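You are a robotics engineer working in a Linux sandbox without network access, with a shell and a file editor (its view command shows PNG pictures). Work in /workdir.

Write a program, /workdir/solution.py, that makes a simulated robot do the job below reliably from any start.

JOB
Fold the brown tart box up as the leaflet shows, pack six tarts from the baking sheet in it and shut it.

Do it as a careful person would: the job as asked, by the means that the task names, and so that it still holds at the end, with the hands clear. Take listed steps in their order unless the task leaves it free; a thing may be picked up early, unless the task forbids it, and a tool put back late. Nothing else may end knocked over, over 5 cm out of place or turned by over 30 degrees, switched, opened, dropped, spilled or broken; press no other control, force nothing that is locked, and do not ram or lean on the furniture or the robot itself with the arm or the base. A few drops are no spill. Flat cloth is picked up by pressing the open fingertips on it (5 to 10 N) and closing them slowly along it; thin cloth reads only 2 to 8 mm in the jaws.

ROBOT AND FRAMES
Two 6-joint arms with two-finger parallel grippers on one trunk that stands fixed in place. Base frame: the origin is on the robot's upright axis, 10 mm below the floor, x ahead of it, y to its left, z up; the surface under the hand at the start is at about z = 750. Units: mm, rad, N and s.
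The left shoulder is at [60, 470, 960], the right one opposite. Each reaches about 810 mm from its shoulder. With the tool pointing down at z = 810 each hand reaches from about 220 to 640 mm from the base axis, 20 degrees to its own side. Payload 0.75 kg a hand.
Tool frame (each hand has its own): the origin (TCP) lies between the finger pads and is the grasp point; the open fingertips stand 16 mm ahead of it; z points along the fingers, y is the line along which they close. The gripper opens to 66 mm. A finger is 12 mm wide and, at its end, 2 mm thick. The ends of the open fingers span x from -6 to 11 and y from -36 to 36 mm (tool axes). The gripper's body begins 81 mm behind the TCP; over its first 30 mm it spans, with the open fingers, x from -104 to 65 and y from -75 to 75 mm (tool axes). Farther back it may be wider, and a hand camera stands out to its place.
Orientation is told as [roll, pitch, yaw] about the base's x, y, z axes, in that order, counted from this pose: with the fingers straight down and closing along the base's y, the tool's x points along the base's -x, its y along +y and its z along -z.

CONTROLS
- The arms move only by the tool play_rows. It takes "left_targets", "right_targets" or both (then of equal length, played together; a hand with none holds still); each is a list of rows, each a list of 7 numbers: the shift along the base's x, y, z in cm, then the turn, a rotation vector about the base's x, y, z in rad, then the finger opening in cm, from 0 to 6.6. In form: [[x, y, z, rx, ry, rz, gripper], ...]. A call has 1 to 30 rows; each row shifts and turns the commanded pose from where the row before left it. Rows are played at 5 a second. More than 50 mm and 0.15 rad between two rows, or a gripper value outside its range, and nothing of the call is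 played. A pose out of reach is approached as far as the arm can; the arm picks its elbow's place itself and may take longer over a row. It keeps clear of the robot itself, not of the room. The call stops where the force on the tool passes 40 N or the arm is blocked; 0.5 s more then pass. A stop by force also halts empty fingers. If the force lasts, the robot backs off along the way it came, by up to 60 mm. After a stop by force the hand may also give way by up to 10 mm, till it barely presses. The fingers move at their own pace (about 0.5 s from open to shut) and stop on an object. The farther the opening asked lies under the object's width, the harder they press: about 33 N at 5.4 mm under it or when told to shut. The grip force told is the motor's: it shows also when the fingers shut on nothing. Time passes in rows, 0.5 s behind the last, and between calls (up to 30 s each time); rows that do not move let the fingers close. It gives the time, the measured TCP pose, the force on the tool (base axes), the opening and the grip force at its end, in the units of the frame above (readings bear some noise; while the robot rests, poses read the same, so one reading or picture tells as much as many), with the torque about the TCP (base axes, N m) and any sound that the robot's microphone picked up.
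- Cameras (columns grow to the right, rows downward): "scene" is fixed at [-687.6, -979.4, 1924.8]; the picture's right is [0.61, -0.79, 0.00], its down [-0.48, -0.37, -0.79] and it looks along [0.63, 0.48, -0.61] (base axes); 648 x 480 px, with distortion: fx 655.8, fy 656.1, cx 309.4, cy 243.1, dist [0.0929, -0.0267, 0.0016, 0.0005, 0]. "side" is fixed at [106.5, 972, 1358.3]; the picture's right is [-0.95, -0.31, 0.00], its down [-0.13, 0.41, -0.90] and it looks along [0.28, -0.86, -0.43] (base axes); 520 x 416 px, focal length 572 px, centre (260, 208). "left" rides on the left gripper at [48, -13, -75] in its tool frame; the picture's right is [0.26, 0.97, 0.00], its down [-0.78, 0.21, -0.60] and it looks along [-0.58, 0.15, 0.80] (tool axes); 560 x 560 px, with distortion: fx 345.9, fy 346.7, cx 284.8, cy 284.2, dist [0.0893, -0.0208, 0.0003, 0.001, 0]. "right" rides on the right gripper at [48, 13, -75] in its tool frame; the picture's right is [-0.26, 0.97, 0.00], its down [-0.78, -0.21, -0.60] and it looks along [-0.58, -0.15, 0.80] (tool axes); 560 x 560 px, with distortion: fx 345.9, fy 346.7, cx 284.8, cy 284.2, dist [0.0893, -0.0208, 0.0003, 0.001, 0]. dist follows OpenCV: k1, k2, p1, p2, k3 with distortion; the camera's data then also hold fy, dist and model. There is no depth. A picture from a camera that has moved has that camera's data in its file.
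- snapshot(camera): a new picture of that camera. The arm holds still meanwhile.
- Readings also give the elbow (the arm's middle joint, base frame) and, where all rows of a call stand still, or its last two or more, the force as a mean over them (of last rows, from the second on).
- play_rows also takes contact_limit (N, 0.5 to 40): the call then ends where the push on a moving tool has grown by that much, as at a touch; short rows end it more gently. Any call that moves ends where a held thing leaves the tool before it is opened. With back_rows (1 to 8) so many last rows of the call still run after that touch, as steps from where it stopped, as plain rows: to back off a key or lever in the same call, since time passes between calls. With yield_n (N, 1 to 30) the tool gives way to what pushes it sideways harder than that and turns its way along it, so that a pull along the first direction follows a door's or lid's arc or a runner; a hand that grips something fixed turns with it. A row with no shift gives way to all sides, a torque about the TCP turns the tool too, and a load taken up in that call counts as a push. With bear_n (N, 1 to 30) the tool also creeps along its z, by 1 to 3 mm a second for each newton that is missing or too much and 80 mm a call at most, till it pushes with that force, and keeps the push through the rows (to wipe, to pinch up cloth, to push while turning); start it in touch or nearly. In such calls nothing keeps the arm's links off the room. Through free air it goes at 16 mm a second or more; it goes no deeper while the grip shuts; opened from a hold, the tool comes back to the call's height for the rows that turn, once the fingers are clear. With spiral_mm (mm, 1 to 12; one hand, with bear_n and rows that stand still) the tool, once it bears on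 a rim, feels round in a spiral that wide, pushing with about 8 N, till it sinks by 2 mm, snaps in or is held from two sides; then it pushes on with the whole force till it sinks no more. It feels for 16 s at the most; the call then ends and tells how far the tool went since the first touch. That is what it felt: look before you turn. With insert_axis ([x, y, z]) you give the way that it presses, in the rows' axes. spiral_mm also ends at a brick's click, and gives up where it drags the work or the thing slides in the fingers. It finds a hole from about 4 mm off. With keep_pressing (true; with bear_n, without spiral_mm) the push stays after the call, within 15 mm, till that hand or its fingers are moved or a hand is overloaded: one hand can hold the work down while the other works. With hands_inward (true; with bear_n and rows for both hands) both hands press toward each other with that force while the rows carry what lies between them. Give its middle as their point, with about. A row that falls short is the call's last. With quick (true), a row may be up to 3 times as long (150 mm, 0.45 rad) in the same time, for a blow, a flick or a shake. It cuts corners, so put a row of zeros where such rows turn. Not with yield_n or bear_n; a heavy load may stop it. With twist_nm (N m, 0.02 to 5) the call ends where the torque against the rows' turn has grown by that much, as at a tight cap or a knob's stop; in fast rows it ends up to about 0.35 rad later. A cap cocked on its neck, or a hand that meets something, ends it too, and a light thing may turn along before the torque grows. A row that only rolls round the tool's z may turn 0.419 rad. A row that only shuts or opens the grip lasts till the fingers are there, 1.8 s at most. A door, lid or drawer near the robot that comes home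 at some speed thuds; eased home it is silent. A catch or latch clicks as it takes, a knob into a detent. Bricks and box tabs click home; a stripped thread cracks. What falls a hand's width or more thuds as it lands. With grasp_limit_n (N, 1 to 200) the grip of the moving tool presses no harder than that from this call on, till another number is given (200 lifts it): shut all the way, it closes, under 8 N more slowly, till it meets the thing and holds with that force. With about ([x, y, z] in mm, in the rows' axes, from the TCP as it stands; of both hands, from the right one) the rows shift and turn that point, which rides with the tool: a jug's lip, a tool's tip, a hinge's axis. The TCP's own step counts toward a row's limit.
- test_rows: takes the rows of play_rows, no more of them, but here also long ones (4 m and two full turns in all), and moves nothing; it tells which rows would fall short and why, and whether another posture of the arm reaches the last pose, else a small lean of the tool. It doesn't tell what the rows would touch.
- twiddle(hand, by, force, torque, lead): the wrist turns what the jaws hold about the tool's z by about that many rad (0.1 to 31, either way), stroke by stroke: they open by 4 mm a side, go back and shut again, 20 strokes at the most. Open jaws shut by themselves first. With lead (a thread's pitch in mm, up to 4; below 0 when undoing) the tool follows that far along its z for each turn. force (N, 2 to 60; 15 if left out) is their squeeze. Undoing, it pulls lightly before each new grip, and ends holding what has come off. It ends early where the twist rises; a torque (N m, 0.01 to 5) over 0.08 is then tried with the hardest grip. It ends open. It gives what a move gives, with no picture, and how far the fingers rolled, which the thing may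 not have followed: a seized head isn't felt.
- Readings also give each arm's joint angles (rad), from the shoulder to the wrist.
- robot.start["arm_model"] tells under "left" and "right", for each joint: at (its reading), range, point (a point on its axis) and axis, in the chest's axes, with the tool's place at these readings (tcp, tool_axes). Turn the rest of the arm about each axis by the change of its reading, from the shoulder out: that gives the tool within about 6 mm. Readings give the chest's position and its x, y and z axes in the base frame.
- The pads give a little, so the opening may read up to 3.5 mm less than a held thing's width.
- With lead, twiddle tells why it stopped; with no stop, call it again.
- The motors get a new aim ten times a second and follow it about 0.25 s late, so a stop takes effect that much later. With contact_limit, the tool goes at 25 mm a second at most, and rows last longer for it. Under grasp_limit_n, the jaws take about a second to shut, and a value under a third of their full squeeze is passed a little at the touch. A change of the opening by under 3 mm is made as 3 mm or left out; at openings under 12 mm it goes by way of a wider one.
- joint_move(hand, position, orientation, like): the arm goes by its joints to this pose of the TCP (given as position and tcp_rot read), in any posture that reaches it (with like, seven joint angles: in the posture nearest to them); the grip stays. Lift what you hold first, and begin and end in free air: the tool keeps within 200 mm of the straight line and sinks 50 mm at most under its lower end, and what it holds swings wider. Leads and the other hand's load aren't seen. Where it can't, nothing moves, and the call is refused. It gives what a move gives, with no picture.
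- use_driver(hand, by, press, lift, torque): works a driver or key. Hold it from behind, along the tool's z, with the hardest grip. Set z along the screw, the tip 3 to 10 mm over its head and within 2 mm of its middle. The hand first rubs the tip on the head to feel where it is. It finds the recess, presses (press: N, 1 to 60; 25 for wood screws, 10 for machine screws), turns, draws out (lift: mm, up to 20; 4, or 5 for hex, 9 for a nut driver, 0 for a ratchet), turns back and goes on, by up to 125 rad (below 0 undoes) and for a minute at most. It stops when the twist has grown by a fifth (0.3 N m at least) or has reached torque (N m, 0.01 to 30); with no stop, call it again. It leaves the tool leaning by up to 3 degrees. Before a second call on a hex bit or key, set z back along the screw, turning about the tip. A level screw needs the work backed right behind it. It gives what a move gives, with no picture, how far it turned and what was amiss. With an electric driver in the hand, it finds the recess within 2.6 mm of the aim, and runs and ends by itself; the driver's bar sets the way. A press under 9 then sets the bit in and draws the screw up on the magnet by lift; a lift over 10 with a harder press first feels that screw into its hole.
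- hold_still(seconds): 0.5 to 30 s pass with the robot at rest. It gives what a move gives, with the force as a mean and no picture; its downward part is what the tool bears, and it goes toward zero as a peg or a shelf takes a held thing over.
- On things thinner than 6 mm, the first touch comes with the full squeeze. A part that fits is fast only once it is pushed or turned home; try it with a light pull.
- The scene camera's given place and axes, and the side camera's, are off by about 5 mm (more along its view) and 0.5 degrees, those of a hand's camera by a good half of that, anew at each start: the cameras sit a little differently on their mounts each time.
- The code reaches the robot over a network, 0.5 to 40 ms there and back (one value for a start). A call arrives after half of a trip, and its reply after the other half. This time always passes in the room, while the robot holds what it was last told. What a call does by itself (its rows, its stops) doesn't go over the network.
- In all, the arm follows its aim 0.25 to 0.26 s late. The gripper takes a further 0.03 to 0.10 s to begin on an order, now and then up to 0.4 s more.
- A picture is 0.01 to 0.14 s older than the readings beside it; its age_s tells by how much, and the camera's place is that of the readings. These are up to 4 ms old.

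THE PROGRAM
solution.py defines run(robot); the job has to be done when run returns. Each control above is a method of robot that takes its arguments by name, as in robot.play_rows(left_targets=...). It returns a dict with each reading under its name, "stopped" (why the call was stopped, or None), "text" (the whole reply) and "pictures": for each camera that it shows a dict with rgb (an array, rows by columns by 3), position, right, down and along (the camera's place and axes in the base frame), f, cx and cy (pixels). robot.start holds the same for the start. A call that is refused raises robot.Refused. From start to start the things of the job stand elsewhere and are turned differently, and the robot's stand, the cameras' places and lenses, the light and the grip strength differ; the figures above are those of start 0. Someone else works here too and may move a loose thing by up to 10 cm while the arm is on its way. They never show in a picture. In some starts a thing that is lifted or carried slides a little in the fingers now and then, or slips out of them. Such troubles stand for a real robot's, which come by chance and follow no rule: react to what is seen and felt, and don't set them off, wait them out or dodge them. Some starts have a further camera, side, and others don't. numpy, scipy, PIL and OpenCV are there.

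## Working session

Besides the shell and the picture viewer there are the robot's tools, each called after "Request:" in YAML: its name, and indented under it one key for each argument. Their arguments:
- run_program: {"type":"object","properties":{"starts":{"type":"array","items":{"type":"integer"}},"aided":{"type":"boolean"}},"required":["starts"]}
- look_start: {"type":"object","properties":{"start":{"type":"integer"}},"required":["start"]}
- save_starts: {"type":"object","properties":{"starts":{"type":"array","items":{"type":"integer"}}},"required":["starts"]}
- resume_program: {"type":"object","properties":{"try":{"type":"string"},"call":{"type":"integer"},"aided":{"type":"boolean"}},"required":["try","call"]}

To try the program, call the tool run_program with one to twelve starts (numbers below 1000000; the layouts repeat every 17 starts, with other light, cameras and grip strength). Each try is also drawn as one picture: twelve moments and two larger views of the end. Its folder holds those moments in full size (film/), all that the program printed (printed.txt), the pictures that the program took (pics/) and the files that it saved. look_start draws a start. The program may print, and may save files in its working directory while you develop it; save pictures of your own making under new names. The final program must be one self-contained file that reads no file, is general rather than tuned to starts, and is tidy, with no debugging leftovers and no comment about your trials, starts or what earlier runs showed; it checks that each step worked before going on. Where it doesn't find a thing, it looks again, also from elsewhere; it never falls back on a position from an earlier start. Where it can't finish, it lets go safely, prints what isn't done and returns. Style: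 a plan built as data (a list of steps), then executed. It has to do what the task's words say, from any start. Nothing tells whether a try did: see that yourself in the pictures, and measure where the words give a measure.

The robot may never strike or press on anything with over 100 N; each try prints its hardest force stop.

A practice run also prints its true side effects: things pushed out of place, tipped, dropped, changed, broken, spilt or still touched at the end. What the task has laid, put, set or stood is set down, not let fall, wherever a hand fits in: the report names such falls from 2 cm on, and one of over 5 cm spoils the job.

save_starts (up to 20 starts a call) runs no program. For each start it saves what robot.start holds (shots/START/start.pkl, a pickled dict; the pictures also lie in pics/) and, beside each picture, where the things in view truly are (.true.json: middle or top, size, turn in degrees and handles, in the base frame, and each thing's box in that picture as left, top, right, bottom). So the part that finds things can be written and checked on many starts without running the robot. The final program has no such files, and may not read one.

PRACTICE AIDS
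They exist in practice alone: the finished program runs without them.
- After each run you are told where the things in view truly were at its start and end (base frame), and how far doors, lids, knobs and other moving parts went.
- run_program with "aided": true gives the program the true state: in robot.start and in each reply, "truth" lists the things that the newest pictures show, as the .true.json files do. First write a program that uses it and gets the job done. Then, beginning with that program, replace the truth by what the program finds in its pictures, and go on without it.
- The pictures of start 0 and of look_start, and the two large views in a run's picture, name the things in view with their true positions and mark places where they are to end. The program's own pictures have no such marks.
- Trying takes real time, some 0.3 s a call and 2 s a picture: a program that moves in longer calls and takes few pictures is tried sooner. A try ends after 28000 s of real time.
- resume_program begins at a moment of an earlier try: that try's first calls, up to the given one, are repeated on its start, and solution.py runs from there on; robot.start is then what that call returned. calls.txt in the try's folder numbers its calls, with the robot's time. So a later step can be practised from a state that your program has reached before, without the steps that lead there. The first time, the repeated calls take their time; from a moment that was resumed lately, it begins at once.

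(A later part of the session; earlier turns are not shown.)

```bash
cd /workdir && ls -la . dev | head -120
```

```text
.:
total 60
drwxr-xr-x  7 agent agent  4096 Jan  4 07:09 .
drwxr-xr-x 22 root  root   4096 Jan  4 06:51 ..
drwxr-xr-x  2 agent agent  4096 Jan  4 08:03 dev
-rw-r--r--  1 agent agent   713 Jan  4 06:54 lst.py
drwxr-xr-x  2 agent agent  4096 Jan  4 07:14 pics
drwxr-xr-x 22 agent agent  4096 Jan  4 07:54 runs
drwxr-xr-x 19 agent agent  4096 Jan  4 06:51 shots
-rw-r--r--  1 agent agent 22698 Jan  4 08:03 solution.py
drwxr-xr-x  3 agent agent  4096 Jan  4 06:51 start0

dev:
total 13744
drwxr-xr-x 2 agent agent    4096 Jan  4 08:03 .
drwxr-xr-x 7 agent agent    4096 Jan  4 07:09 ..
-rw-r--r-- 1 agent agent     736 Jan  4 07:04 V.npy
-rw-r--r-- 1 agent agent    3508 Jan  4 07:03 ba.py
-rw-r--r-- 1 agent agent    1250 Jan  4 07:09 cal.py
-rw-r--r-- 1 agent agent    1041 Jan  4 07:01 cam.py
-rw-r--r-- 1 agent agent    2715 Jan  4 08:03 dry.py
-rw-r--r-- 1 agent agent    1116 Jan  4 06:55 e1.py
-rw-r--r-- 1 agent agent    1872 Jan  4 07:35 e10.py
-rw-r--r-- 1 agent agent    2387 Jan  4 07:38 e11.py
-rw-r--r-- 1 agent agent    2784 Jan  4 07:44 e12.py
-rw-r--r-- 1 agent agent    1354 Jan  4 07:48 e13.py
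-rw-r--r-- 1 agent agent    1856 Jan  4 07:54 e14.py
-rw-r--r-- 1 agent agent    1431 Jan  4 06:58 e2.py
-rw-r--r-- 1 agent agent    1194 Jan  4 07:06 e3.py
-rw-r--r-- 1 agent agent    1196 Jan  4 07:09 e4.py
-rw-r--r-- 1 agent agent    1263 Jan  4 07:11 e5.py
-rw-r--r-- 1 agent agent    1551 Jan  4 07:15 e6.py
-rw-r--r-- 1 agent agent    2106 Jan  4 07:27 e7.py
-rw-r--r-- 1 agent agent     875 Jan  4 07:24 e8.py
-rw-r--r-- 1 agent agent    1034 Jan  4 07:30 e9.py
-rw-r--r-- 1 agent agent    3830 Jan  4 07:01 fit0.py
-rw-r--r-- 1 agent agent 1176298 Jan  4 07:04 fits12.pkl
-rw-r--r-- 1 agent agent 1208990 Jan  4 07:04 fits13.pkl
-rw-r--r-- 1 agent agent 1233928 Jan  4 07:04 fits5.pkl
-rw-r--r-- 1 agent agent 1418692 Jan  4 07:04 fits7.pkl
-rw-r--r-- 1 agent agent    1273 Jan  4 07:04 half.json
-rw-r--r-- 1 agent agent    1463 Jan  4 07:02 hinges.py
-rw-r--r-- 1 agent agent    2675 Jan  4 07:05 kfit.py
-rw-r--r-- 1 agent agent    3006 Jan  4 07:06 kfit2.py
-rw-r--r-- 1 agent agent     576 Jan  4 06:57 kin.py
-rw-r--r-- 1 agent agent     135 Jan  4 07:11 last.sh
-rw-r--r-- 1 agent agent   10491 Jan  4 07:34 lib.py
-rw-r--r-- 1 agent agent    1606 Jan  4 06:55 lib0.py
-rw-r--r-- 1 agent agent    1849 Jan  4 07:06 lib1.py
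-rw-r--r-- 1 agent agent    6045 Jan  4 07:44 lib2.py
-rw-r--r-- 1 agent agent      72 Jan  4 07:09 mk.sh
-rw-r--r-- 1 agent agent      87 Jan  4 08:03 mk2.sh
-rw-r--r-- 1 agent agent    1248 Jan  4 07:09 mkcal.py
-rwxr-xr-x 1 agent agent     753 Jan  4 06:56 mont.py
-rw-r--r-- 1 agent agent 8812928 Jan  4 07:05 mosaic.npy
-rw-r--r-- 1 agent agent    1417 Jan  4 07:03 mosaic.py
-rw-r--r-- 1 agent agent   11168 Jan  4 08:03 p_arm.py
-rw-r--r-- 1 agent agent    3313 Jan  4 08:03 p_box.py
-rw-r--r-- 1 agent agent    3105 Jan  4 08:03 p_dev.py
-rw-r--r-- 1 agent agent    2381 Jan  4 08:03 p_fold.py
-rw-r--r-- 1 agent agent    1289 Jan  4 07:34 plot.py
-rw-r--r-- 1 agent agent    1252 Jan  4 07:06 sfit.py
-rw-r--r-- 1 agent agent    1173 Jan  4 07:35 sfit2.py
-rw-r--r-- 1 agent agent    1076 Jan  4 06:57 top.py
-rw-r--r-- 1 agent agent    1481 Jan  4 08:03 x1.py
```

```bash
cd /workdir/dev && cat p_arm.py p_box.py p_fold.py
```

```text
from dataclasses import dataclass, field, replace

import cv2
import numpy as np
from scipy.spatial.transform import Rotation

X, Y, Z = np.eye(3)
DOWN = np.diag([-1.0, 1.0, -1.0])
HANDS = ("left", "right")


class Failed(Exception):
    """A step could not be done."""


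class Stopped(Exception):
    """The robot ended a move early."""


class Unreachable(Exception):
    """No posture of the arm gives the pose."""


def vec(*values):
    return np.array(values, float)


def cos(degrees):
    return np.cos(np.radians(degrees))


def sin(degrees):
    return np.sin(np.radians(degrees))


def heading(degrees):
    return vec(cos(degrees), sin(degrees), 0)


def spin(rotation_vector):
    return cv2.Rodrigues(np.asarray(rotation_vector, float))[0]


def turn(axis, degrees):
    return spin(np.radians(degrees) * axis)


def rotation_vector(matrix):
    return Rotation.from_matrix(matrix).as_rotvec()


def tool(yaw, tilt=0.0, toward=0.0):
    """Tool axes: the hand camera looks toward `yaw`; the fingers lean by `tilt` to point toward `toward`."""
    return turn(heading(toward - 90), tilt) @ turn(Z, yaw) @ DOWN


@dataclass
class Pose:
    """The point between the fingertips, the tool axes, the opening, and a force to bear with at `lever` along y."""
    p: np.ndarray
    R: np.ndarray
    gap: float
    force: np.ndarray = field(default_factory=lambda: np.zeros(3))
    lever: float = 0.0

    def up(self, height, **changes):
        return replace(self, p=self.p + height * Z, force=np.zeros(3), **changes)


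# ---------------------------------------------------------------- the arms

UPPER_ARM, FOREARM, WRIST_TO_TCP, TCP_TO_TIPS = vec(59.55, 0, 300), 300.0, 199.8, 16.0
JOINT_RANGE = np.array([[-3.05, 3.05], [-1.81, 1.22], [0.04, 3.1], [-3.05, 3.05], [-1.83, 2.19], [-3.05, 3.05]])
JOINT_STIFFNESS = vec(65, 330, 300, 15, 55, 15)
JOINT_FRICTION = vec(3.5, 12, 7, 15, 6, 15) / 1000
USUAL_POSTURE = vec(0, 0, 1, 0, 1, 0)


class Arm:
    """Kinematics of one arm, with its calibration and a model of its sag and friction."""

    def __init__(self, name):
        self.name = name
        self.side = 1.0 if name == "right" else -1.0
        self.shoulder = vec(60, -470 * self.side, 960)
        self.offsets, self.shift = np.zeros(6), np.zeros(3)
        self.direction, self.travel = np.zeros(6), np.zeros(6)
        self.lag = np.c_[np.zeros(6), vec(0, 0.003, 0.002, 0.04, 0.02, 0), -JOINT_FRICTION, np.zeros(6)]
        spreads = ((0, 0), (0.002, 0.001), (0.004, 0.002), (0.03, 0.01), (0.02, 0.005), (0, 0))
        self.lag_covariance = np.array([np.diag([0.006, sag, 0.004, load]) ** 2 for sag, load in spreads])

    def links(self, q):
        """Points on the six joint axes, the axes, the TCP and the tool axes."""
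        waist = spin(self.side * q[0] * Z)
        upper = waist @ spin(q[1] * Y)
        fore = upper @ spin(q[2] * Y)
        rolled = fore @ spin(self.side * q[3] * Z)
        R = rolled @ spin(q[4] * Y) @ spin(self.side * q[5] * Z)
        elbow = self.shoulder + upper @ UPPER_ARM
        wrist = elbow + FOREARM * fore[:, 2]
        points = np.array([self.shoulder, self.shoulder, elbow, wrist, wrist, wrist])
        axes = np.array([self.side * Z, waist[:, 1], waist[:, 1], self.side * fore[:, 2], rolled[:, 1],
                         self.side * R[:, 2]])
        return points, axes, wrist + WRIST_TO_TCP * R[:, 2], R

    def joints(self, tcp, R, near):
        wrist = tcp - WRIST_TO_TCP * R[:, 2] - self.shoulder
        upper, crank = np.linalg.norm(UPPER_ARM), np.arctan2(UPPER_ARM[0], UPPER_ARM[2])
        cosine = (wrist @ wrist - upper ** 2 - FOREARM ** 2) / (2 * upper * FOREARM)
        if abs(cosine) > 1:
            raise Unreachable
        bend, waist = np.arccos(cosine), np.arctan2(wrist[1], wrist[0])
        shoulder = (np.arctan2(np.hypot(wrist[0], wrist[1]), wrist[2]) - crank
                    - np.arctan2(FOREARM * np.sin(bend), upper + FOREARM * cosine))
        M = (spin(waist * Z) @ spin((shoulder + bend + crank) * Y)).T @ R
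        options = []
        for flip in (1, -1):
            q = vec(self.side * waist, shoulder, bend + crank,
                    self.side * np.arctan2(flip * M[1, 2], flip * M[0, 2]), flip * np.arccos(np.clip(M[2, 2], -1, 1)),
                    self.side * np.arctan2(flip * M[2, 1], -flip * M[2, 0]))
            if (q > JOINT_RANGE[:, 0]).all() and (q < JOINT_RANGE[:, 1]).all():
                options.append(q)
        if not options:
            raise Unreachable
        return min(options, key=lambda q: np.abs(q - near) @ [1, 1, 1, 2, 1, 1])

    def solve(self, pose, near):
        """The joint readings at which the fingertips truly stand at the pose."""
        return self.joints(pose.p - TCP_TO_TIPS * pose.R[:, 2] - self.shift, pose.R, near) - self.offsets

    def tips(self, q=None):
        _, _, tcp, R = self.links((self.q if q is None else q) + self.offsets)
        return Pose(tcp + self.shift + TCP_TO_TIPS * R[:, 2], R, self.gap)

    def read(self, reply):
        q = np.array(reply[self.name + "_joint angles"])[[0, 1, 3, 4, 5, 6]]
        points, axes, tcp, _ = self.links(q)
        jacobian = np.cross(axes, tcp - points)[:3].T
        finer = np.linalg.lstsq(jacobian, reply[self.name + "_position"] - tcp, rcond=0.05)[0]
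        self.q = q + np.r_[np.clip(finer, -0.001, 0.001), 0, 0, 0]
        self.gap = reply[self.name + "_finger_gap"]
        self.grip = reply[self.name + "_gripper_force"]
        self.force = np.array(reply[self.name + "_ft_force"])

    def lag_terms(self, q, direction):
        points, axes, _, R = self.links(q)
        shoulder, elbow, wrist = points[1:4]
        centres = np.array([0.3 * shoulder + 0.7 * elbow, 0.65 * elbow + 0.35 * wrist, 0.17 * elbow + 0.83 * wrist,
                            wrist + R @ vec(0, 0, 47), wrist + R @ vec(10, 0, 105)])
        carried = np.triu(np.ones((6, 5)), -1) * vec(0.79, 0.32, 0.41, 0.115, 0.59)
        arms = carried @ centres - carried.sum(1)[:, None] * points
        weight = 9.81e-3 * (arms[:, 0] * axes[:, 1] - arms[:, 1] * axes[:, 0])
        return np.c_[np.ones(6), weight, direction, direction * (np.abs(weight) - [0, 6, 3, 0, 0, 0])]

    def command(self, q, pose):
        """The TCP pose to ask for, so that the soft joints come to q and bear with the pose's force."""
        step, self.planned = q - self.planned, q
        self.travel = np.where(step * self.direction >= 0, self.travel, 0) + np.abs(step)
        self.direction = np.clip(self.direction + step / 0.002, -1, 1)
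        direction = self.direction.copy()
        if pose.force[2] < -3:
            direction[1] = 0.6 + 0.4 * direction[1]
        points, axes, tcp, R = self.links(q)
        torque = np.cross(axes, tcp + R @ vec(0, pose.lever, TCP_TO_TIPS) - points) @ pose.force / 1000
        self.asked = q - (self.lag_terms(q, direction) * self.lag).sum(1) + torque / JOINT_STIFFNESS
        return self.links(self.asked)[2:]

    def learn(self):
        """Refine sag and friction from where a move through free air has come to rest."""
        for j, terms in enumerate(self.lag_terms(self.q, self.direction)):
            miss = self.q[j] - self.asked[j] - self.lag[j] @ terms
            if self.travel[j] > 0.03 and abs(miss) < 0.08:
                spread = self.lag_covariance[j] @ terms
                gain = spread / (terms @ spread + 0.002 ** 2)
                self.lag[j] += gain * miss
                self.lag_covariance[j] -= np.outer(gain, spread)

    def line(self, start, goal, q, speed):
        """Joint postures and poses, one for each row, along the straight way from start to goal."""
        swing = rotation_vector(goal.R @ start.R.T)
        rows = int(max(np.linalg.norm(goal.p - start.p), 100 * np.linalg.norm(swing), abs(goal.gap - start.gap) / 2,
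                       np.linalg.norm(goal.force - start.force)) / speed) + 1
        path = []
        for t in np.arange(1, rows + 1) / rows:
            pose = Pose(start.p + t * (goal.p - start.p), spin(t * swing) @ start.R, start.gap + t * (goal.gap - start.gap),
                        start.force + t * (goal.force - start.force), start.lever + t * (goal.lever - start.lever))
            before, q = q, self.solve(pose, q)
            parts = int(np.abs(q - before).max() / 0.15) + 1
            path += [(before + (q - before) * (k + 1) / parts, pose) for k in range(parts)]
        return path


class Mover:
    """Plays paths on the robot and keeps track of what each arm was last told."""

    def __init__(self, robot):
        self.robot = robot
        self.arms = {name: Arm(name) for name in HANDS}
        self.take(robot.start)

    def take(self, reply):
        self.reply = reply
        for arm in self.arms.values():
            arm.read(reply)

    def anchor(self, arm):
        """Make the commanded pose a known one, a little above where the hand is in free air."""
        tcp, R = arm.links(arm.q)[2:]
        arm.aim = (tcp + 15 * Z, R)
        self.take(self.robot.joint_move(hand=arm.name, position=arm.aim[0].tolist(),
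                                        orientation=Rotation.from_matrix(R @ DOWN).as_euler("xyz").tolist(),
                                        like=np.insert(arm.q, 2, 0).tolist()))
        arm.planned, arm.goal, arm.anchored = arm.q, arm.tips(), True

    def play(self, arm, path, **options):
        rows = []
        for q, pose in path:
            aim = arm.command(q, pose)
            shift, swing = aim[0] - arm.aim[0], rotation_vector(aim[1] @ arm.aim[1].T)
            parts = int(max(np.linalg.norm(shift) / 48, np.linalg.norm(swing) / 0.145)) + 1
            rows += [np.r_[shift / 10 / parts, swing / parts, np.clip(pose.gap, 0, 66) / 10].tolist()] * parts
            arm.aim, arm.goal = aim, pose
        for first in range(0, len(rows), 30):
            self.take(self.robot.play_rows(**{arm.name + "_targets": rows[first:first + 30]}, **options))
            if self.reply["stopped"] or "out of reach" in self.reply["text"]:
                arm.planned, arm.goal, arm.anchored, arm.direction = arm.q, arm.tips(), False, np.zeros(6)
                arm.aim = arm.command(arm.q, arm.goal)
                raise Stopped(self.reply["stopped"] or "the arm fell short")

    def glide(self, arm, *poses, speed=6, **options):
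        """Go through the poses in straight lines, by `speed` mm a row."""
        path, start = [(arm.planned, None)], arm.goal
        for pose in poses:
            path += arm.line(start, pose, path[-1][0], speed)
            start = pose
        self.play(arm, path[1:], **options)

    def swing(self, arm, pose, q=None):
        """Go to the pose through free air by the joints."""
        start, q = arm.planned, arm.solve(pose, USUAL_POSTURE) if q is None else q
        rows = int(max(np.abs(q - start).max() / 0.13, np.linalg.norm(arm.goal.p - pose.p) / 35)) + 1
        shares = np.r_[np.arange(1, rows) / rows, 1 - 0.3 / rows, 1]
        self.play(arm, [(start + t * (q - start), pose) for t in shares])
        arm.learn()

    def grip(self, arm, gap, limit=200):
        self.play(arm, [(arm.planned, replace(arm.goal, gap=gap))] * 2, grasp_limit_n=limit)


# ---------------------------------------------------------------- the box

CARD = 3.0


@dataclass
class Panel:
    """A face of the flat blank: the face it hangs on, a point of that crease, the way out from it, its outline."""
    parent: str
    crease: tuple
    outward: float
    outline: list

    @property
    def length(self):
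        return max((np.array(self.outline) - self.crease) @ heading(self.outward)[:2])


def mirrored(points):
    return [(-x, y) for x, y in reversed(points)]


def blank():
    """The faces in the box's frame: x toward the far side, y toward the front, origin under the floor's middle."""
    def both(half):
        return half + mirrored(half)

    panels = {
        "floor": Panel("", (0, 0), 0, both([(106.4, -81.6), (106.4, 81.6)])),
        "front wall": Panel("floor", (0, 81.6), 90, both([(108, 81.6), (108, 132.7)])),
        "wall top": Panel("front wall", (0, 132.7), 90, both([(104.2, 132.7), (103.8, 139.4)])),
        "inner wall": Panel("wall top", (0, 139.4), 90, both([(103.8, 139.4), (101.1, 186.8)])),
        "back wall": Panel("floor", (0, -81.6), -90, both([(106.5, -132.6), (106.5, -81.6)])),
        "lid": Panel("back wall", (0, -132.6), -90, both([(102.2, -285.6), (102.2, -132.6)])),
        "flap": Panel("lid", (0, -285.6), -90, both([(85.6, -328), (97.3, -285.6)])),
    }
    for name, sign in (("far", 1), ("near", -1)):
        def place(points):
            return points if sign > 0 else mirrored(points)

        ear = [(109.5, 78.2), (155.6, 78.2), (155.6, 116.5), (145.8, 136.1), (109.5, 136.1)]
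        wing = [(102.2, -278.8), (145, -262), (145, -186), (136, -168.3), (125.2, -152.3), (112.9, -141.4), (102.2, -138.4)]
        side = [(106.4, -78.2), (157.6, -78.2), (157.6, 78.2), (106.4, 78.2)]
        panels[name + " side"] = Panel("floor", (106.4 * sign, 0), 90 - 90 * sign, place(side))
        panels[name + " front ear"] = Panel(name + " side", (106.4 * sign, 78.2), 90, place(ear))
        panels[name + " back ear"] = Panel(name + " side", (106.4 * sign, -78.2), -90,
                                           place([(x, -y) for x, y in reversed(ear)]))
        panels[name + " wing"] = Panel("lid", (102.2 * sign, -224), 90 - 90 * sign, place(wing))
    return panels


PANELS = blank()


@dataclass
class Box:
    """Where the box is, and how far each crease is folded, in degrees."""
    origin: np.ndarray
    yaw: float
    angles: dict = field(default_factory=lambda: dict.fromkeys(PANELS, 0.0))

    def place(self, pose):
        """The pose, given in the box's frame, in the base frame."""
        R = turn(Z, self.yaw)
        return replace(pose, p=self.origin + R @ pose.p, R=R @ pose.R, force=R @ pose.force)

    def local(self, point):
        return (point - self.origin) @ turn(Z, self.yaw)

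    def frames(self):
        """For each face, the rotation and shift that take its flat coordinates to the base frame."""
        frames = {"floor": (turn(Z, self.yaw), self.origin)}
        for name, panel in PANELS.items():
            if panel.parent:
                R, t = frames[panel.parent]
                fold, pivot = turn(heading(panel.outward - 90), self.angles[name]), vec(*panel.crease, CARD / 2)
                frames[name] = (R @ fold, t + R @ (pivot - fold @ pivot))
        return frames


TOE_IN, START_TILT, MOST_TILT, SLIDING = 5.5, -3.0, 47.0, 62.0


class Stroke:
    """One finger bears on the card inside a crease; the other takes the face's edge up and over as the hand leans in."""

    def __init__(self, crease, outward, length, yaw, start, inside):
        self.crease, self.outward, self.length, self.yaw = vec(*crease, 0), outward, length, yaw
        self.start, self.inside = start, inside

    def edge(self, angle, tilt):
        """The face's outer edge from the bearing fingertip: across the jaws, and up along the fingers."""
        out = self.inside + self.length * cos(angle) + CARD / 2 * sin(angle)
        high = self.length * sin(angle) - CARD / 2 * (1 + cos(angle)) - 2 * sin(max(tilt, 0))
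        return out * cos(tilt) + high * sin(tilt), high * cos(tilt) - out * sin(tilt)

    def gap(self, angle, tilt):
        if angle < 90 + tilt - TOE_IN:
            across, along = self.edge(angle, tilt)
            return across - along * sin(TOE_IN)
        high = CARD / 2 + 2 * sin(max(tilt, 0))
        return (CARD / 2 + self.inside * sin(angle) + high * cos(angle)) / sin(angle - tilt)

    def pose(self, tilt, gap, press=0.0, squeeze=0.0):
        R, out = tool(self.yaw, tilt, self.outward), heading(self.outward)
        sign = np.sign(R[:, 1] @ out)
        tip = self.crease - self.inside * out + (CARD - 0.3 + 2 * sin(max(tilt, 0))) * Z
        leaning = tilt > START_TILT
        return Pose(tip + sign * R[:, 1] * gap / 2, R, gap - squeeze, -press * (Z + 0.15 * leaning * out),
                    -sign * gap / 2 * leaning)

    def course(self, goal):
        """Pairs of fold angle and tilt: first the edge stays put on the pad, then it slides along it."""
        held, pairs = self.edge(self.start, START_TILT)[1], []
        tilts = np.arange(START_TILT, 90, 0.25)
        for angle in np.arange(self.start + 6, goal, 6):
            tilt = min(tilts, key=lambda t: abs(self.edge(angle, t)[1] - held))
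            if tilt > MOST_TILT + 4:
                return pairs
            pairs.append((angle, tilt))
            if angle - tilt > SLIDING:
                break
        angle, tilt = pairs[-1]
        shares = np.linspace(0, 1, int((goal - angle) / 6) + 2)[1:]
        last = min(MOST_TILT - 4, goal - 90)
        return pairs + [(angle + t * (goal - angle), tilt + min(1, 1.3 * t) * (last - tilt)) for t in shares]
```

```bash
cd /workdir/dev && cat p_dev.py x1.py mk2.sh last.sh dry.py cal.py
```

```text
# ---------------------------------------------------------------- DEV ONLY
import os, pickle, time
np.set_printoptions(precision=2, suppress=True, linewidth=200)
class Logger:
    def __init__(s,robot):
        s._r=robot; s.start=robot.start; s.Refused=robot.Refused; s._f=open('log.pkl','wb'); s.n=0; s.truth={}; s._put('start',{},robot.start)
    def _put(s,name,kw,o):
        for t in o.get('truth',[]): s.truth[short(t['name'])]=t
        for l in o['text'].split('\n') if name not in ('start','snapshot') else []:
            if not l.startswith(('left_','right_','clock','chest','right joints','left joints','stops so')): print(f'#{s.n} TEXT',l[:150])
        e={k:v for k,v in o.items() if k!='pictures'}
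        e['pictures']={c:{**p,'rgb':cv2.imencode('.png',p['rgb'])[1]} for c,p in o.get('pictures',{}).items()}
        pickle.dump((name,kw,e),s._f); s._f.flush()
    def __getattr__(s,name):
        def f(**kw):
            s.n+=1
            o=getattr(s._r,name)(**kw); s._put(name,kw,o); return o
        return f
    def state(s):
        if 'floor' not in s.truth: return ''
        b=s.truth['floor']; now={k:round(t['now']) for k,t in s.truth.items() if 'now' in t}; now['box']=(*b['centre'],round((b['yaw'])%360-180),b['tilt']); old=s.__dict__.get('old',{}); s.old=now
        return ' '.join(f"{''.join(w[0] for w in k.split()).upper() if ' ' in k else k}={v}" for k,v in now.items() if old.get(k,0)!=v).replace('FW=','FW=')
def short(n):
    if not n.startswith('brown'): return n
    return n[15:].replace('left','far').replace('right','near').replace('lid ','') or 'floor'
_dbg=open('dbg.txt','w') if os.path.exists('printed.txt') else None
if _dbg:
    def print(*a): _dbg.write(' '.join(map(str,a))+'\n'); _dbg.flush()
def true_box(T,z):
    b=T['floor']; box=Box(vec(*b['centre'][:2],z),b['yaw']%360-180)
    for k in PANELS: box.angles[k]=T.get(k,{}).get('now',0.0)
    return box
class Lab(Mover):
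    def __init__(s,robot):
        super().__init__(Logger(robot)); s.L,s.R=s.arms['left'],s.arms['right']
        for a in s.arms.values(): c=np.array(CAL[KEY][a.name]); a.offsets,a.shift=c[:6],c[6:9]; s.anchor(a)
        s.look()
    def look(s,*cams):
        for c in cams: s.robot.snapshot(camera=c)
        s.box=true_box(s.robot.truth,TZ)
        if cams: print(f'#{s.robot.n} look',s.robot.state())
    def warm(s,a):
        for p,y,t in (((380,-250,200),0,10),((450,-380,140),30,25),((330,-180,230),-20,0),((360,-300,180),10,15)):
            s.swing(a,Pose(vec(p[0],p[1]*a.side,TZ+p[2]),tool(y*a.side,t,90*a.side),66))
    def go(s,a,*poses,tag='',**k):
        try: s.glide(a,*[s.box.place(p) for p in poses],**k)
        except Stopped: tag=f'{tag} STOPPED'
        if tag is not None: s.show(a,tag)
    def fly(s,a,pose,q=None):
        if not a.anchored: s.anchor(a)
        s.swing(a,s.box.place(pose),q)
    def show(s,a,tag=''):
        t=a.tips(); R=turn(Z,s.box.yaw)
        print(f"#{s.robot.n} {a.name[0]} {tag}",s.box.local(t.p).round(1),'e',((t.p-a.goal.p)@R).round(1),'F',(a.force@R).round(),f'g {a.gap}/{a.goal.gap:.0f} {a.grip}',s.robot.state())
KEY=398; TZ=739.0
def stroke(m,crease,outward,L,yaw,start,goal,press=15,split=2):
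    a=m.R; d=min(8 if start<2 else 26,61-L*cos(start)-1.5*sin(start)); k=Stroke(crease,outward,L,yaw,start,d); G=min(66,d+L*cos(start)+6.5)
    p=k.pose(START_TILT,G); m.fly(a,p.up(80)); m.go(a,p.up(8),tag=None); m.go(a,p,k.pose(START_TILT,G,press),speed=3,tag='down')
    g=k.gap(start,START_TILT); sq=4
    if start<40:
        m.grip(a,g-6,11); m.show(a,f'grip {g:.1f}'); k.inside+=a.gap-g; k.crease=k.crease+heading(outward)*((G-a.gap)/2+a.gap-g)
    C=k.course(goal)
    for part in np.array_split(np.array(C),split):
        m.go(a,*[k.pose(t,k.gap(f,t),press,(sq+t/15)*np.clip((SLIDING-f+t)/15,0,1)) for f,t in part],speed=5,tag=str(part[-1].round()),grasp_limit_n=11 if start<2 else 200)
    f,t=C[-1]
    m.go(a,k.pose(t,min(66,k.gap(f,t)+10),press/2),k.pose(t*.5,66,4),k.pose(t*.4,66).up(10),k.pose(0,66).up(80),speed=8,tag='free',grasp_limit_n=200); m.look()
    return f
def fold(m,name,along,yaw,goal):
    P=PANELS[name]; c=vec(*P.crease)+along*heading(P.outward+90)[:2]
    m.fly(m.R,Pose(vec(*c,150),tool(yaw),66)); m.look('right')
    for i in range(6):
        print('--',name,m.box.angles[name])
        if stroke(m,c,P.outward,P.length,yaw,m.box.angles[name],goal)>goal-1: break
def run(robot):
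    m=Lab(robot); m.warm(m.R)
    fold(m,'far side',-20,90,140)
    fold(m,'near side',0,90,140)
    fold(m,'far wing',0,90,150)
    fold(m,'flap',0,0,150)
    m.look('right','scene')
cd /workdir/dev; cat p_arm.py p_box.py cal.py p_dev.py p_fold.py "$@" > ../solution.py
cd /workdir; date; cat $(ls -d runs/* | tail -1)/dbg.txt | tr -s ' ' | sed 's/\.0,/,/g; s/\.0\]/]/g; s/\. / /g; s/\.\]/]/g; s/\[ /[/g'
"""dry run of solution.py on an ideal robot with the truth of a saved start: catches reach errors and near hands"""
import sys,pickle,os,runpy,numpy as np
sys.path.insert(0,'/workdir/dev')
from cam import truth
from scipy.spatial.transform import Rotation as Rot
from scipy.spatial import cKDTree
R0=np.diag([-1.,1,-1])
def box(x,y,z,d=10):
    g=[np.linspace(a,b,int(abs(b-a)/d)+2) for a,b in (x,y,z)]; return np.stack(np.meshgrid(*g),-1).reshape(-1,3)
BODY=np.r_[box((-30,30),(-75,75),(-135,-81)),box((-106,-30),(-22,22),(-135,-88)),box((30,65),(-25,25),(-95,-68)),box((-30,30),(-32,32),(-230,-135))]
class Fake:
    class Refused(Exception): pass
    def __init__(s,n):
        s.start=pickle.load(open(f'/workdir/shots/{n}/start.pkl','rb')); s.start['truth']=truth(n); s.n=0; s.t=0; s.slab=s.sing=1e9
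        s.p={h:[np.array(s.start[h+'_position']),Rot.from_euler('xyz',s.start[h+'_tcp_rot']).as_matrix()@R0,66] for h in ('left','right')}
        s.q={h:np.array(s.start[h+'_joint angles'])[[0,1,3,4,5,6]] for h in s.p}
    def out(s):
        o=dict(s.start); o['text']=''; o['stopped']=None; s.n+=1; o['clock']=s.t
        for h,(p,R,g) in s.p.items():
            o[h+'_position']=list(p); o[h+'_tcp_rot']=list(Rot.from_matrix(R@R0).as_euler('xyz')); o[h+'_finger_gap']=g; o[h+'_joint angles']=list(np.insert(s.q[h],2,0))
        return o
    def step(s):
        P=[]
        for h,(p,R,g) in s.p.items():
            s.q[h]=M['Arm'](h).joints(p,R,s.q[h]); P.append(p+BODY@R.T); s.slab=min(s.slab,np.maximum(P[-1][:,0]-165,P[-1][:,2]-842).min()); s.sing=min(s.sing,abs(s.q[h][4]))
        return cKDTree(P[0]).query(P[1])[0].min()
    def play_rows(s,**k):
        d=s.slab=s.sing=1e9
        for i in range(len(k.get('left_targets') or k['right_targets'])):
            for h in s.p:
                if h+'_targets' in k:
                    r=np.array(k[h+'_targets'][i]); a=s.p[h]; a[0]=a[0]+10*r[:3]; a[1]=Rot.from_rotvec(r[3:6]).as_matrix()@a[1]; a[2]=10*r[6]
                    assert 0<=r[6]<=6.6,r
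            d=min(d,s.step()); s.t+=.2
        s.t+=.5
        if d<25: print('call',s.n+1,'hands',round(d),'mm apart')
        if s.slab<0 or s.sing<.15: print('call',s.n+1,'slab',round(s.slab),'pitch',round(s.sing,2))
        return s.out()
    def joint_move(s,hand,position,orientation,**k):
        s.p[hand][:2]=np.array(position),Rot.from_euler('xyz',orientation).as_matrix()@R0; s.step(); return s.out()
    def snapshot(s,**k): return s.out()
    def hold_still(s,**k): return s.out()
os.makedirs('/tmp/dry',exist_ok=True); os.chdir('/tmp/dry'); open('printed.txt','w')
M=runpy.run_path('/workdir/solution.py'); f=Fake(int(sys.argv[1])); M['run'](f); print('ok',f.n,'calls',round(f.t),'s')
CAL={398: {'right': [0.01545, 7e-05, 0.00109, -0.05494, 0.00222, 0.03811, 0.58235, 2.98069, -1.46312, 2.47022, 2.38654, 3.05762, -0.00172, -0.00195, 0.00015], 'left': [0.00604, 0.00418, 0.00535, -0.0331, 0.01274, 0.04279, 3.66307, -4.2314, 2.07322, -4.61108, 0.65168, 7.1904, -0.00436, 0.00029, -0.00034]}, 447: {'right': [-0.01704, -0.00526, 0.00026, 0.05697, -0.01232, 0.02248, -2.70216, -2.01744, -2.87468, 0.41987, -2.22163, -2.95212, -0.00468, -0.00507, 0.00051], 'left': [0.0089, 9e-05, -0.00389, -0.02643, -0.00481, -0.00716, -2.27824, -3.58117, -2.62942, 2.16923, 1.56446, -1.64223, 0.00956, -0.00075, -0.00021]}, 403: {'right': [0.00558, -0.00534, 0.00597, -0.01263, -0.0193, -0.01352, -1.98106, -0.02047, -1.85966, -3.75788, -0.72771, 0.97207, 7e-05, -0.00228, -0.00015], 'left': [0.0062, 0.00565, -0.00023, -0.03626, -0.01485, -0.0103, -4.12324, -4.61491, 1.55107, 3.26568, 1.14027, -3.80936, -0.0059, 0.00163, -0.00016]}, 359: {'right': [0.00377, -0.00827, 0.00898, -0.00972, -0.01276, -0.03745, -0.72735, 0.39247, -1.52212, 0.88596, 1.01819, -3.90694, -0.00011, -0.00093, -0.00045], 'left':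 [0.01518, 0.01399, -0.00733, -0.06625, -0.01707, -0.02318, -6.7256, -5.99615, 1.17954, -1.15396, -1.79043, 3.48754, -0.00011, -0.00423, 0.0005]}}
```

Request:
run_program:
  starts: [5]
  aided: true

```text
start 5: the program ran to its end; ended at 341 s after 122 calls; force stops 1, the hardest at 45 N; side effects: none; picture: runs/019_start5/film.png
truly, at the start (base frame, mm): brown tart box middle [398.0, -130.0, 742.0], turned -178.0 degrees; tart middle [463.0, 313.0, 754.0], turned 78.0 degrees; brown tart box inside top [398.0, -132.0, 743.0], turned -178.0 degrees; tart middle [568.0, 272.0, 754.0], turned 41.0 degrees; tart middle [594.0, 202.0, 754.0], turned -33.0 degrees; tart middle [543.0, 341.0, 754.0], turned 115.0 degrees; tart middle [515.0, 173.0, 754.0], turned -70.0 degrees; tart middle [489.0, 243.0, 754.0], turned 4.0 degrees; brown tart box front wall middle [395.0, -23.0, 742.0], turned to -0.0 degrees (shut 90.0, open 0.0); brown tart box wall top middle [394.0, 6.0, 742.0], turned to -0.0 degrees (shut 90.0, open 0.0); brown tart box inner wall middle [393.0, 34.0, 742.0], turned to -0.0 degrees (shut 90.0, open 0.0); brown tart box right front ear middle [263.0, -27.0, 742.0], turned to -0.0 degrees (shut 90.0, open 0.0); brown tart box right side middle [266.0, -134.0, 742.0], turned to 0.0 degrees (shut 90.0, open 0.0); baking sheet middle [529.0, 257.0, 745.0], turned 20.0 degrees; brown tart box left front ear middle [527.0, -19.0, 742.0], turned to -0.0 degrees (shut 90.0, open 0.0); brown tart box left side middle [530.0, -126.0, 742.0], turned to 0.0 degrees (shut 90.0, open 0.0)
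truly, at the end (base frame, mm): brown tart box middle [392.0, -124.0, 742.0], turned 173.0 degrees; tart middle [463.0, 313.0, 754.0], turned 78.0 degrees; brown tart box inside top [391.0, -125.0, 743.0], turned 173.0 degrees; tart middle [568.0, 272.0, 754.0], turned 41.0 degrees; tart middle [594.0, 202.0, 754.0], turned -33.0 degrees; tart middle [543.0, 341.0, 754.0], turned 115.0 degrees; tart middle [515.0, 173.0, 754.0], turned -70.0 degrees; tart middle [489.0, 243.0, 754.0], turned 4.0 degrees; brown tart box lid flap middle [355.0, -411.0, 762.0], turned to 78.6 degrees (shut 90.0, open 0.0); brown tart box lid middle [365.0, -331.0, 742.0], turned to 0.0 degrees (shut 90.0, open 0.0); brown tart box left lid wing middle [481.0, -349.0, 754.0], turned to 39.9 degrees (shut 90.0, open 0.0); brown tart box right lid wing middle [244.0, -319.0, 742.0], turned to 0.1 degrees (shut 90.0, open 0.0); brown tart box back wall middle [378.0, -230.0, 742.0], turned to -0.0 degrees (shut 90.0, open 0.0); brown tart box right back ear middle [263.0, -215.0, 765.0], turned to -0.8 degrees (shut 90.0, open 0.0); brown tart box left back ear middle [509.0, -246.0, 745.0], turned to 0.0 degrees (shut 90.0, open 0.0); baking sheet middle [529.0, 257.0, 745.0], turned 20.0 degrees
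truly, parts that move: brown tart box front wall turns from 90 (shut) to 0 (open) degrees: -0 at the start, -0 to 0.2 on the way, 0.1 at the end; brown tart box wall top turns from 90 (shut) to 0 (open) degrees: -0 at the start, -0 to -0 on the way, -0 at the end; brown tart box inner wall turns from 90 (shut) to 0 (open) degrees: -0 at the start, -0 to -0 on the way, -0 at the end; brown tart box right front ear turns from 90 (shut) to 0 (open) degrees: -0 at the start, -0.9 to -0 on the way, -0.8 at the end; brown tart box right side turns from 90 (shut) to 0 (open) degrees: 0 at the start, 0 to 132.1 on the way, 70.1 at the end; brown tart box left front ear turns from 90 (shut) to 0 (open) degrees: -0 at the start, -0 to 0.2 on the way, 0.2 at the end; brown tart box left side turns from 90 (shut) to 0 (open) degrees: 0 at the start, 0 to 7 on the way, 7 at the end; brown tart box back wall turns from 90 (shut) to 0 (open) degrees: -0 at the start, -0.1 to -0 on the way, -0 at the end
```

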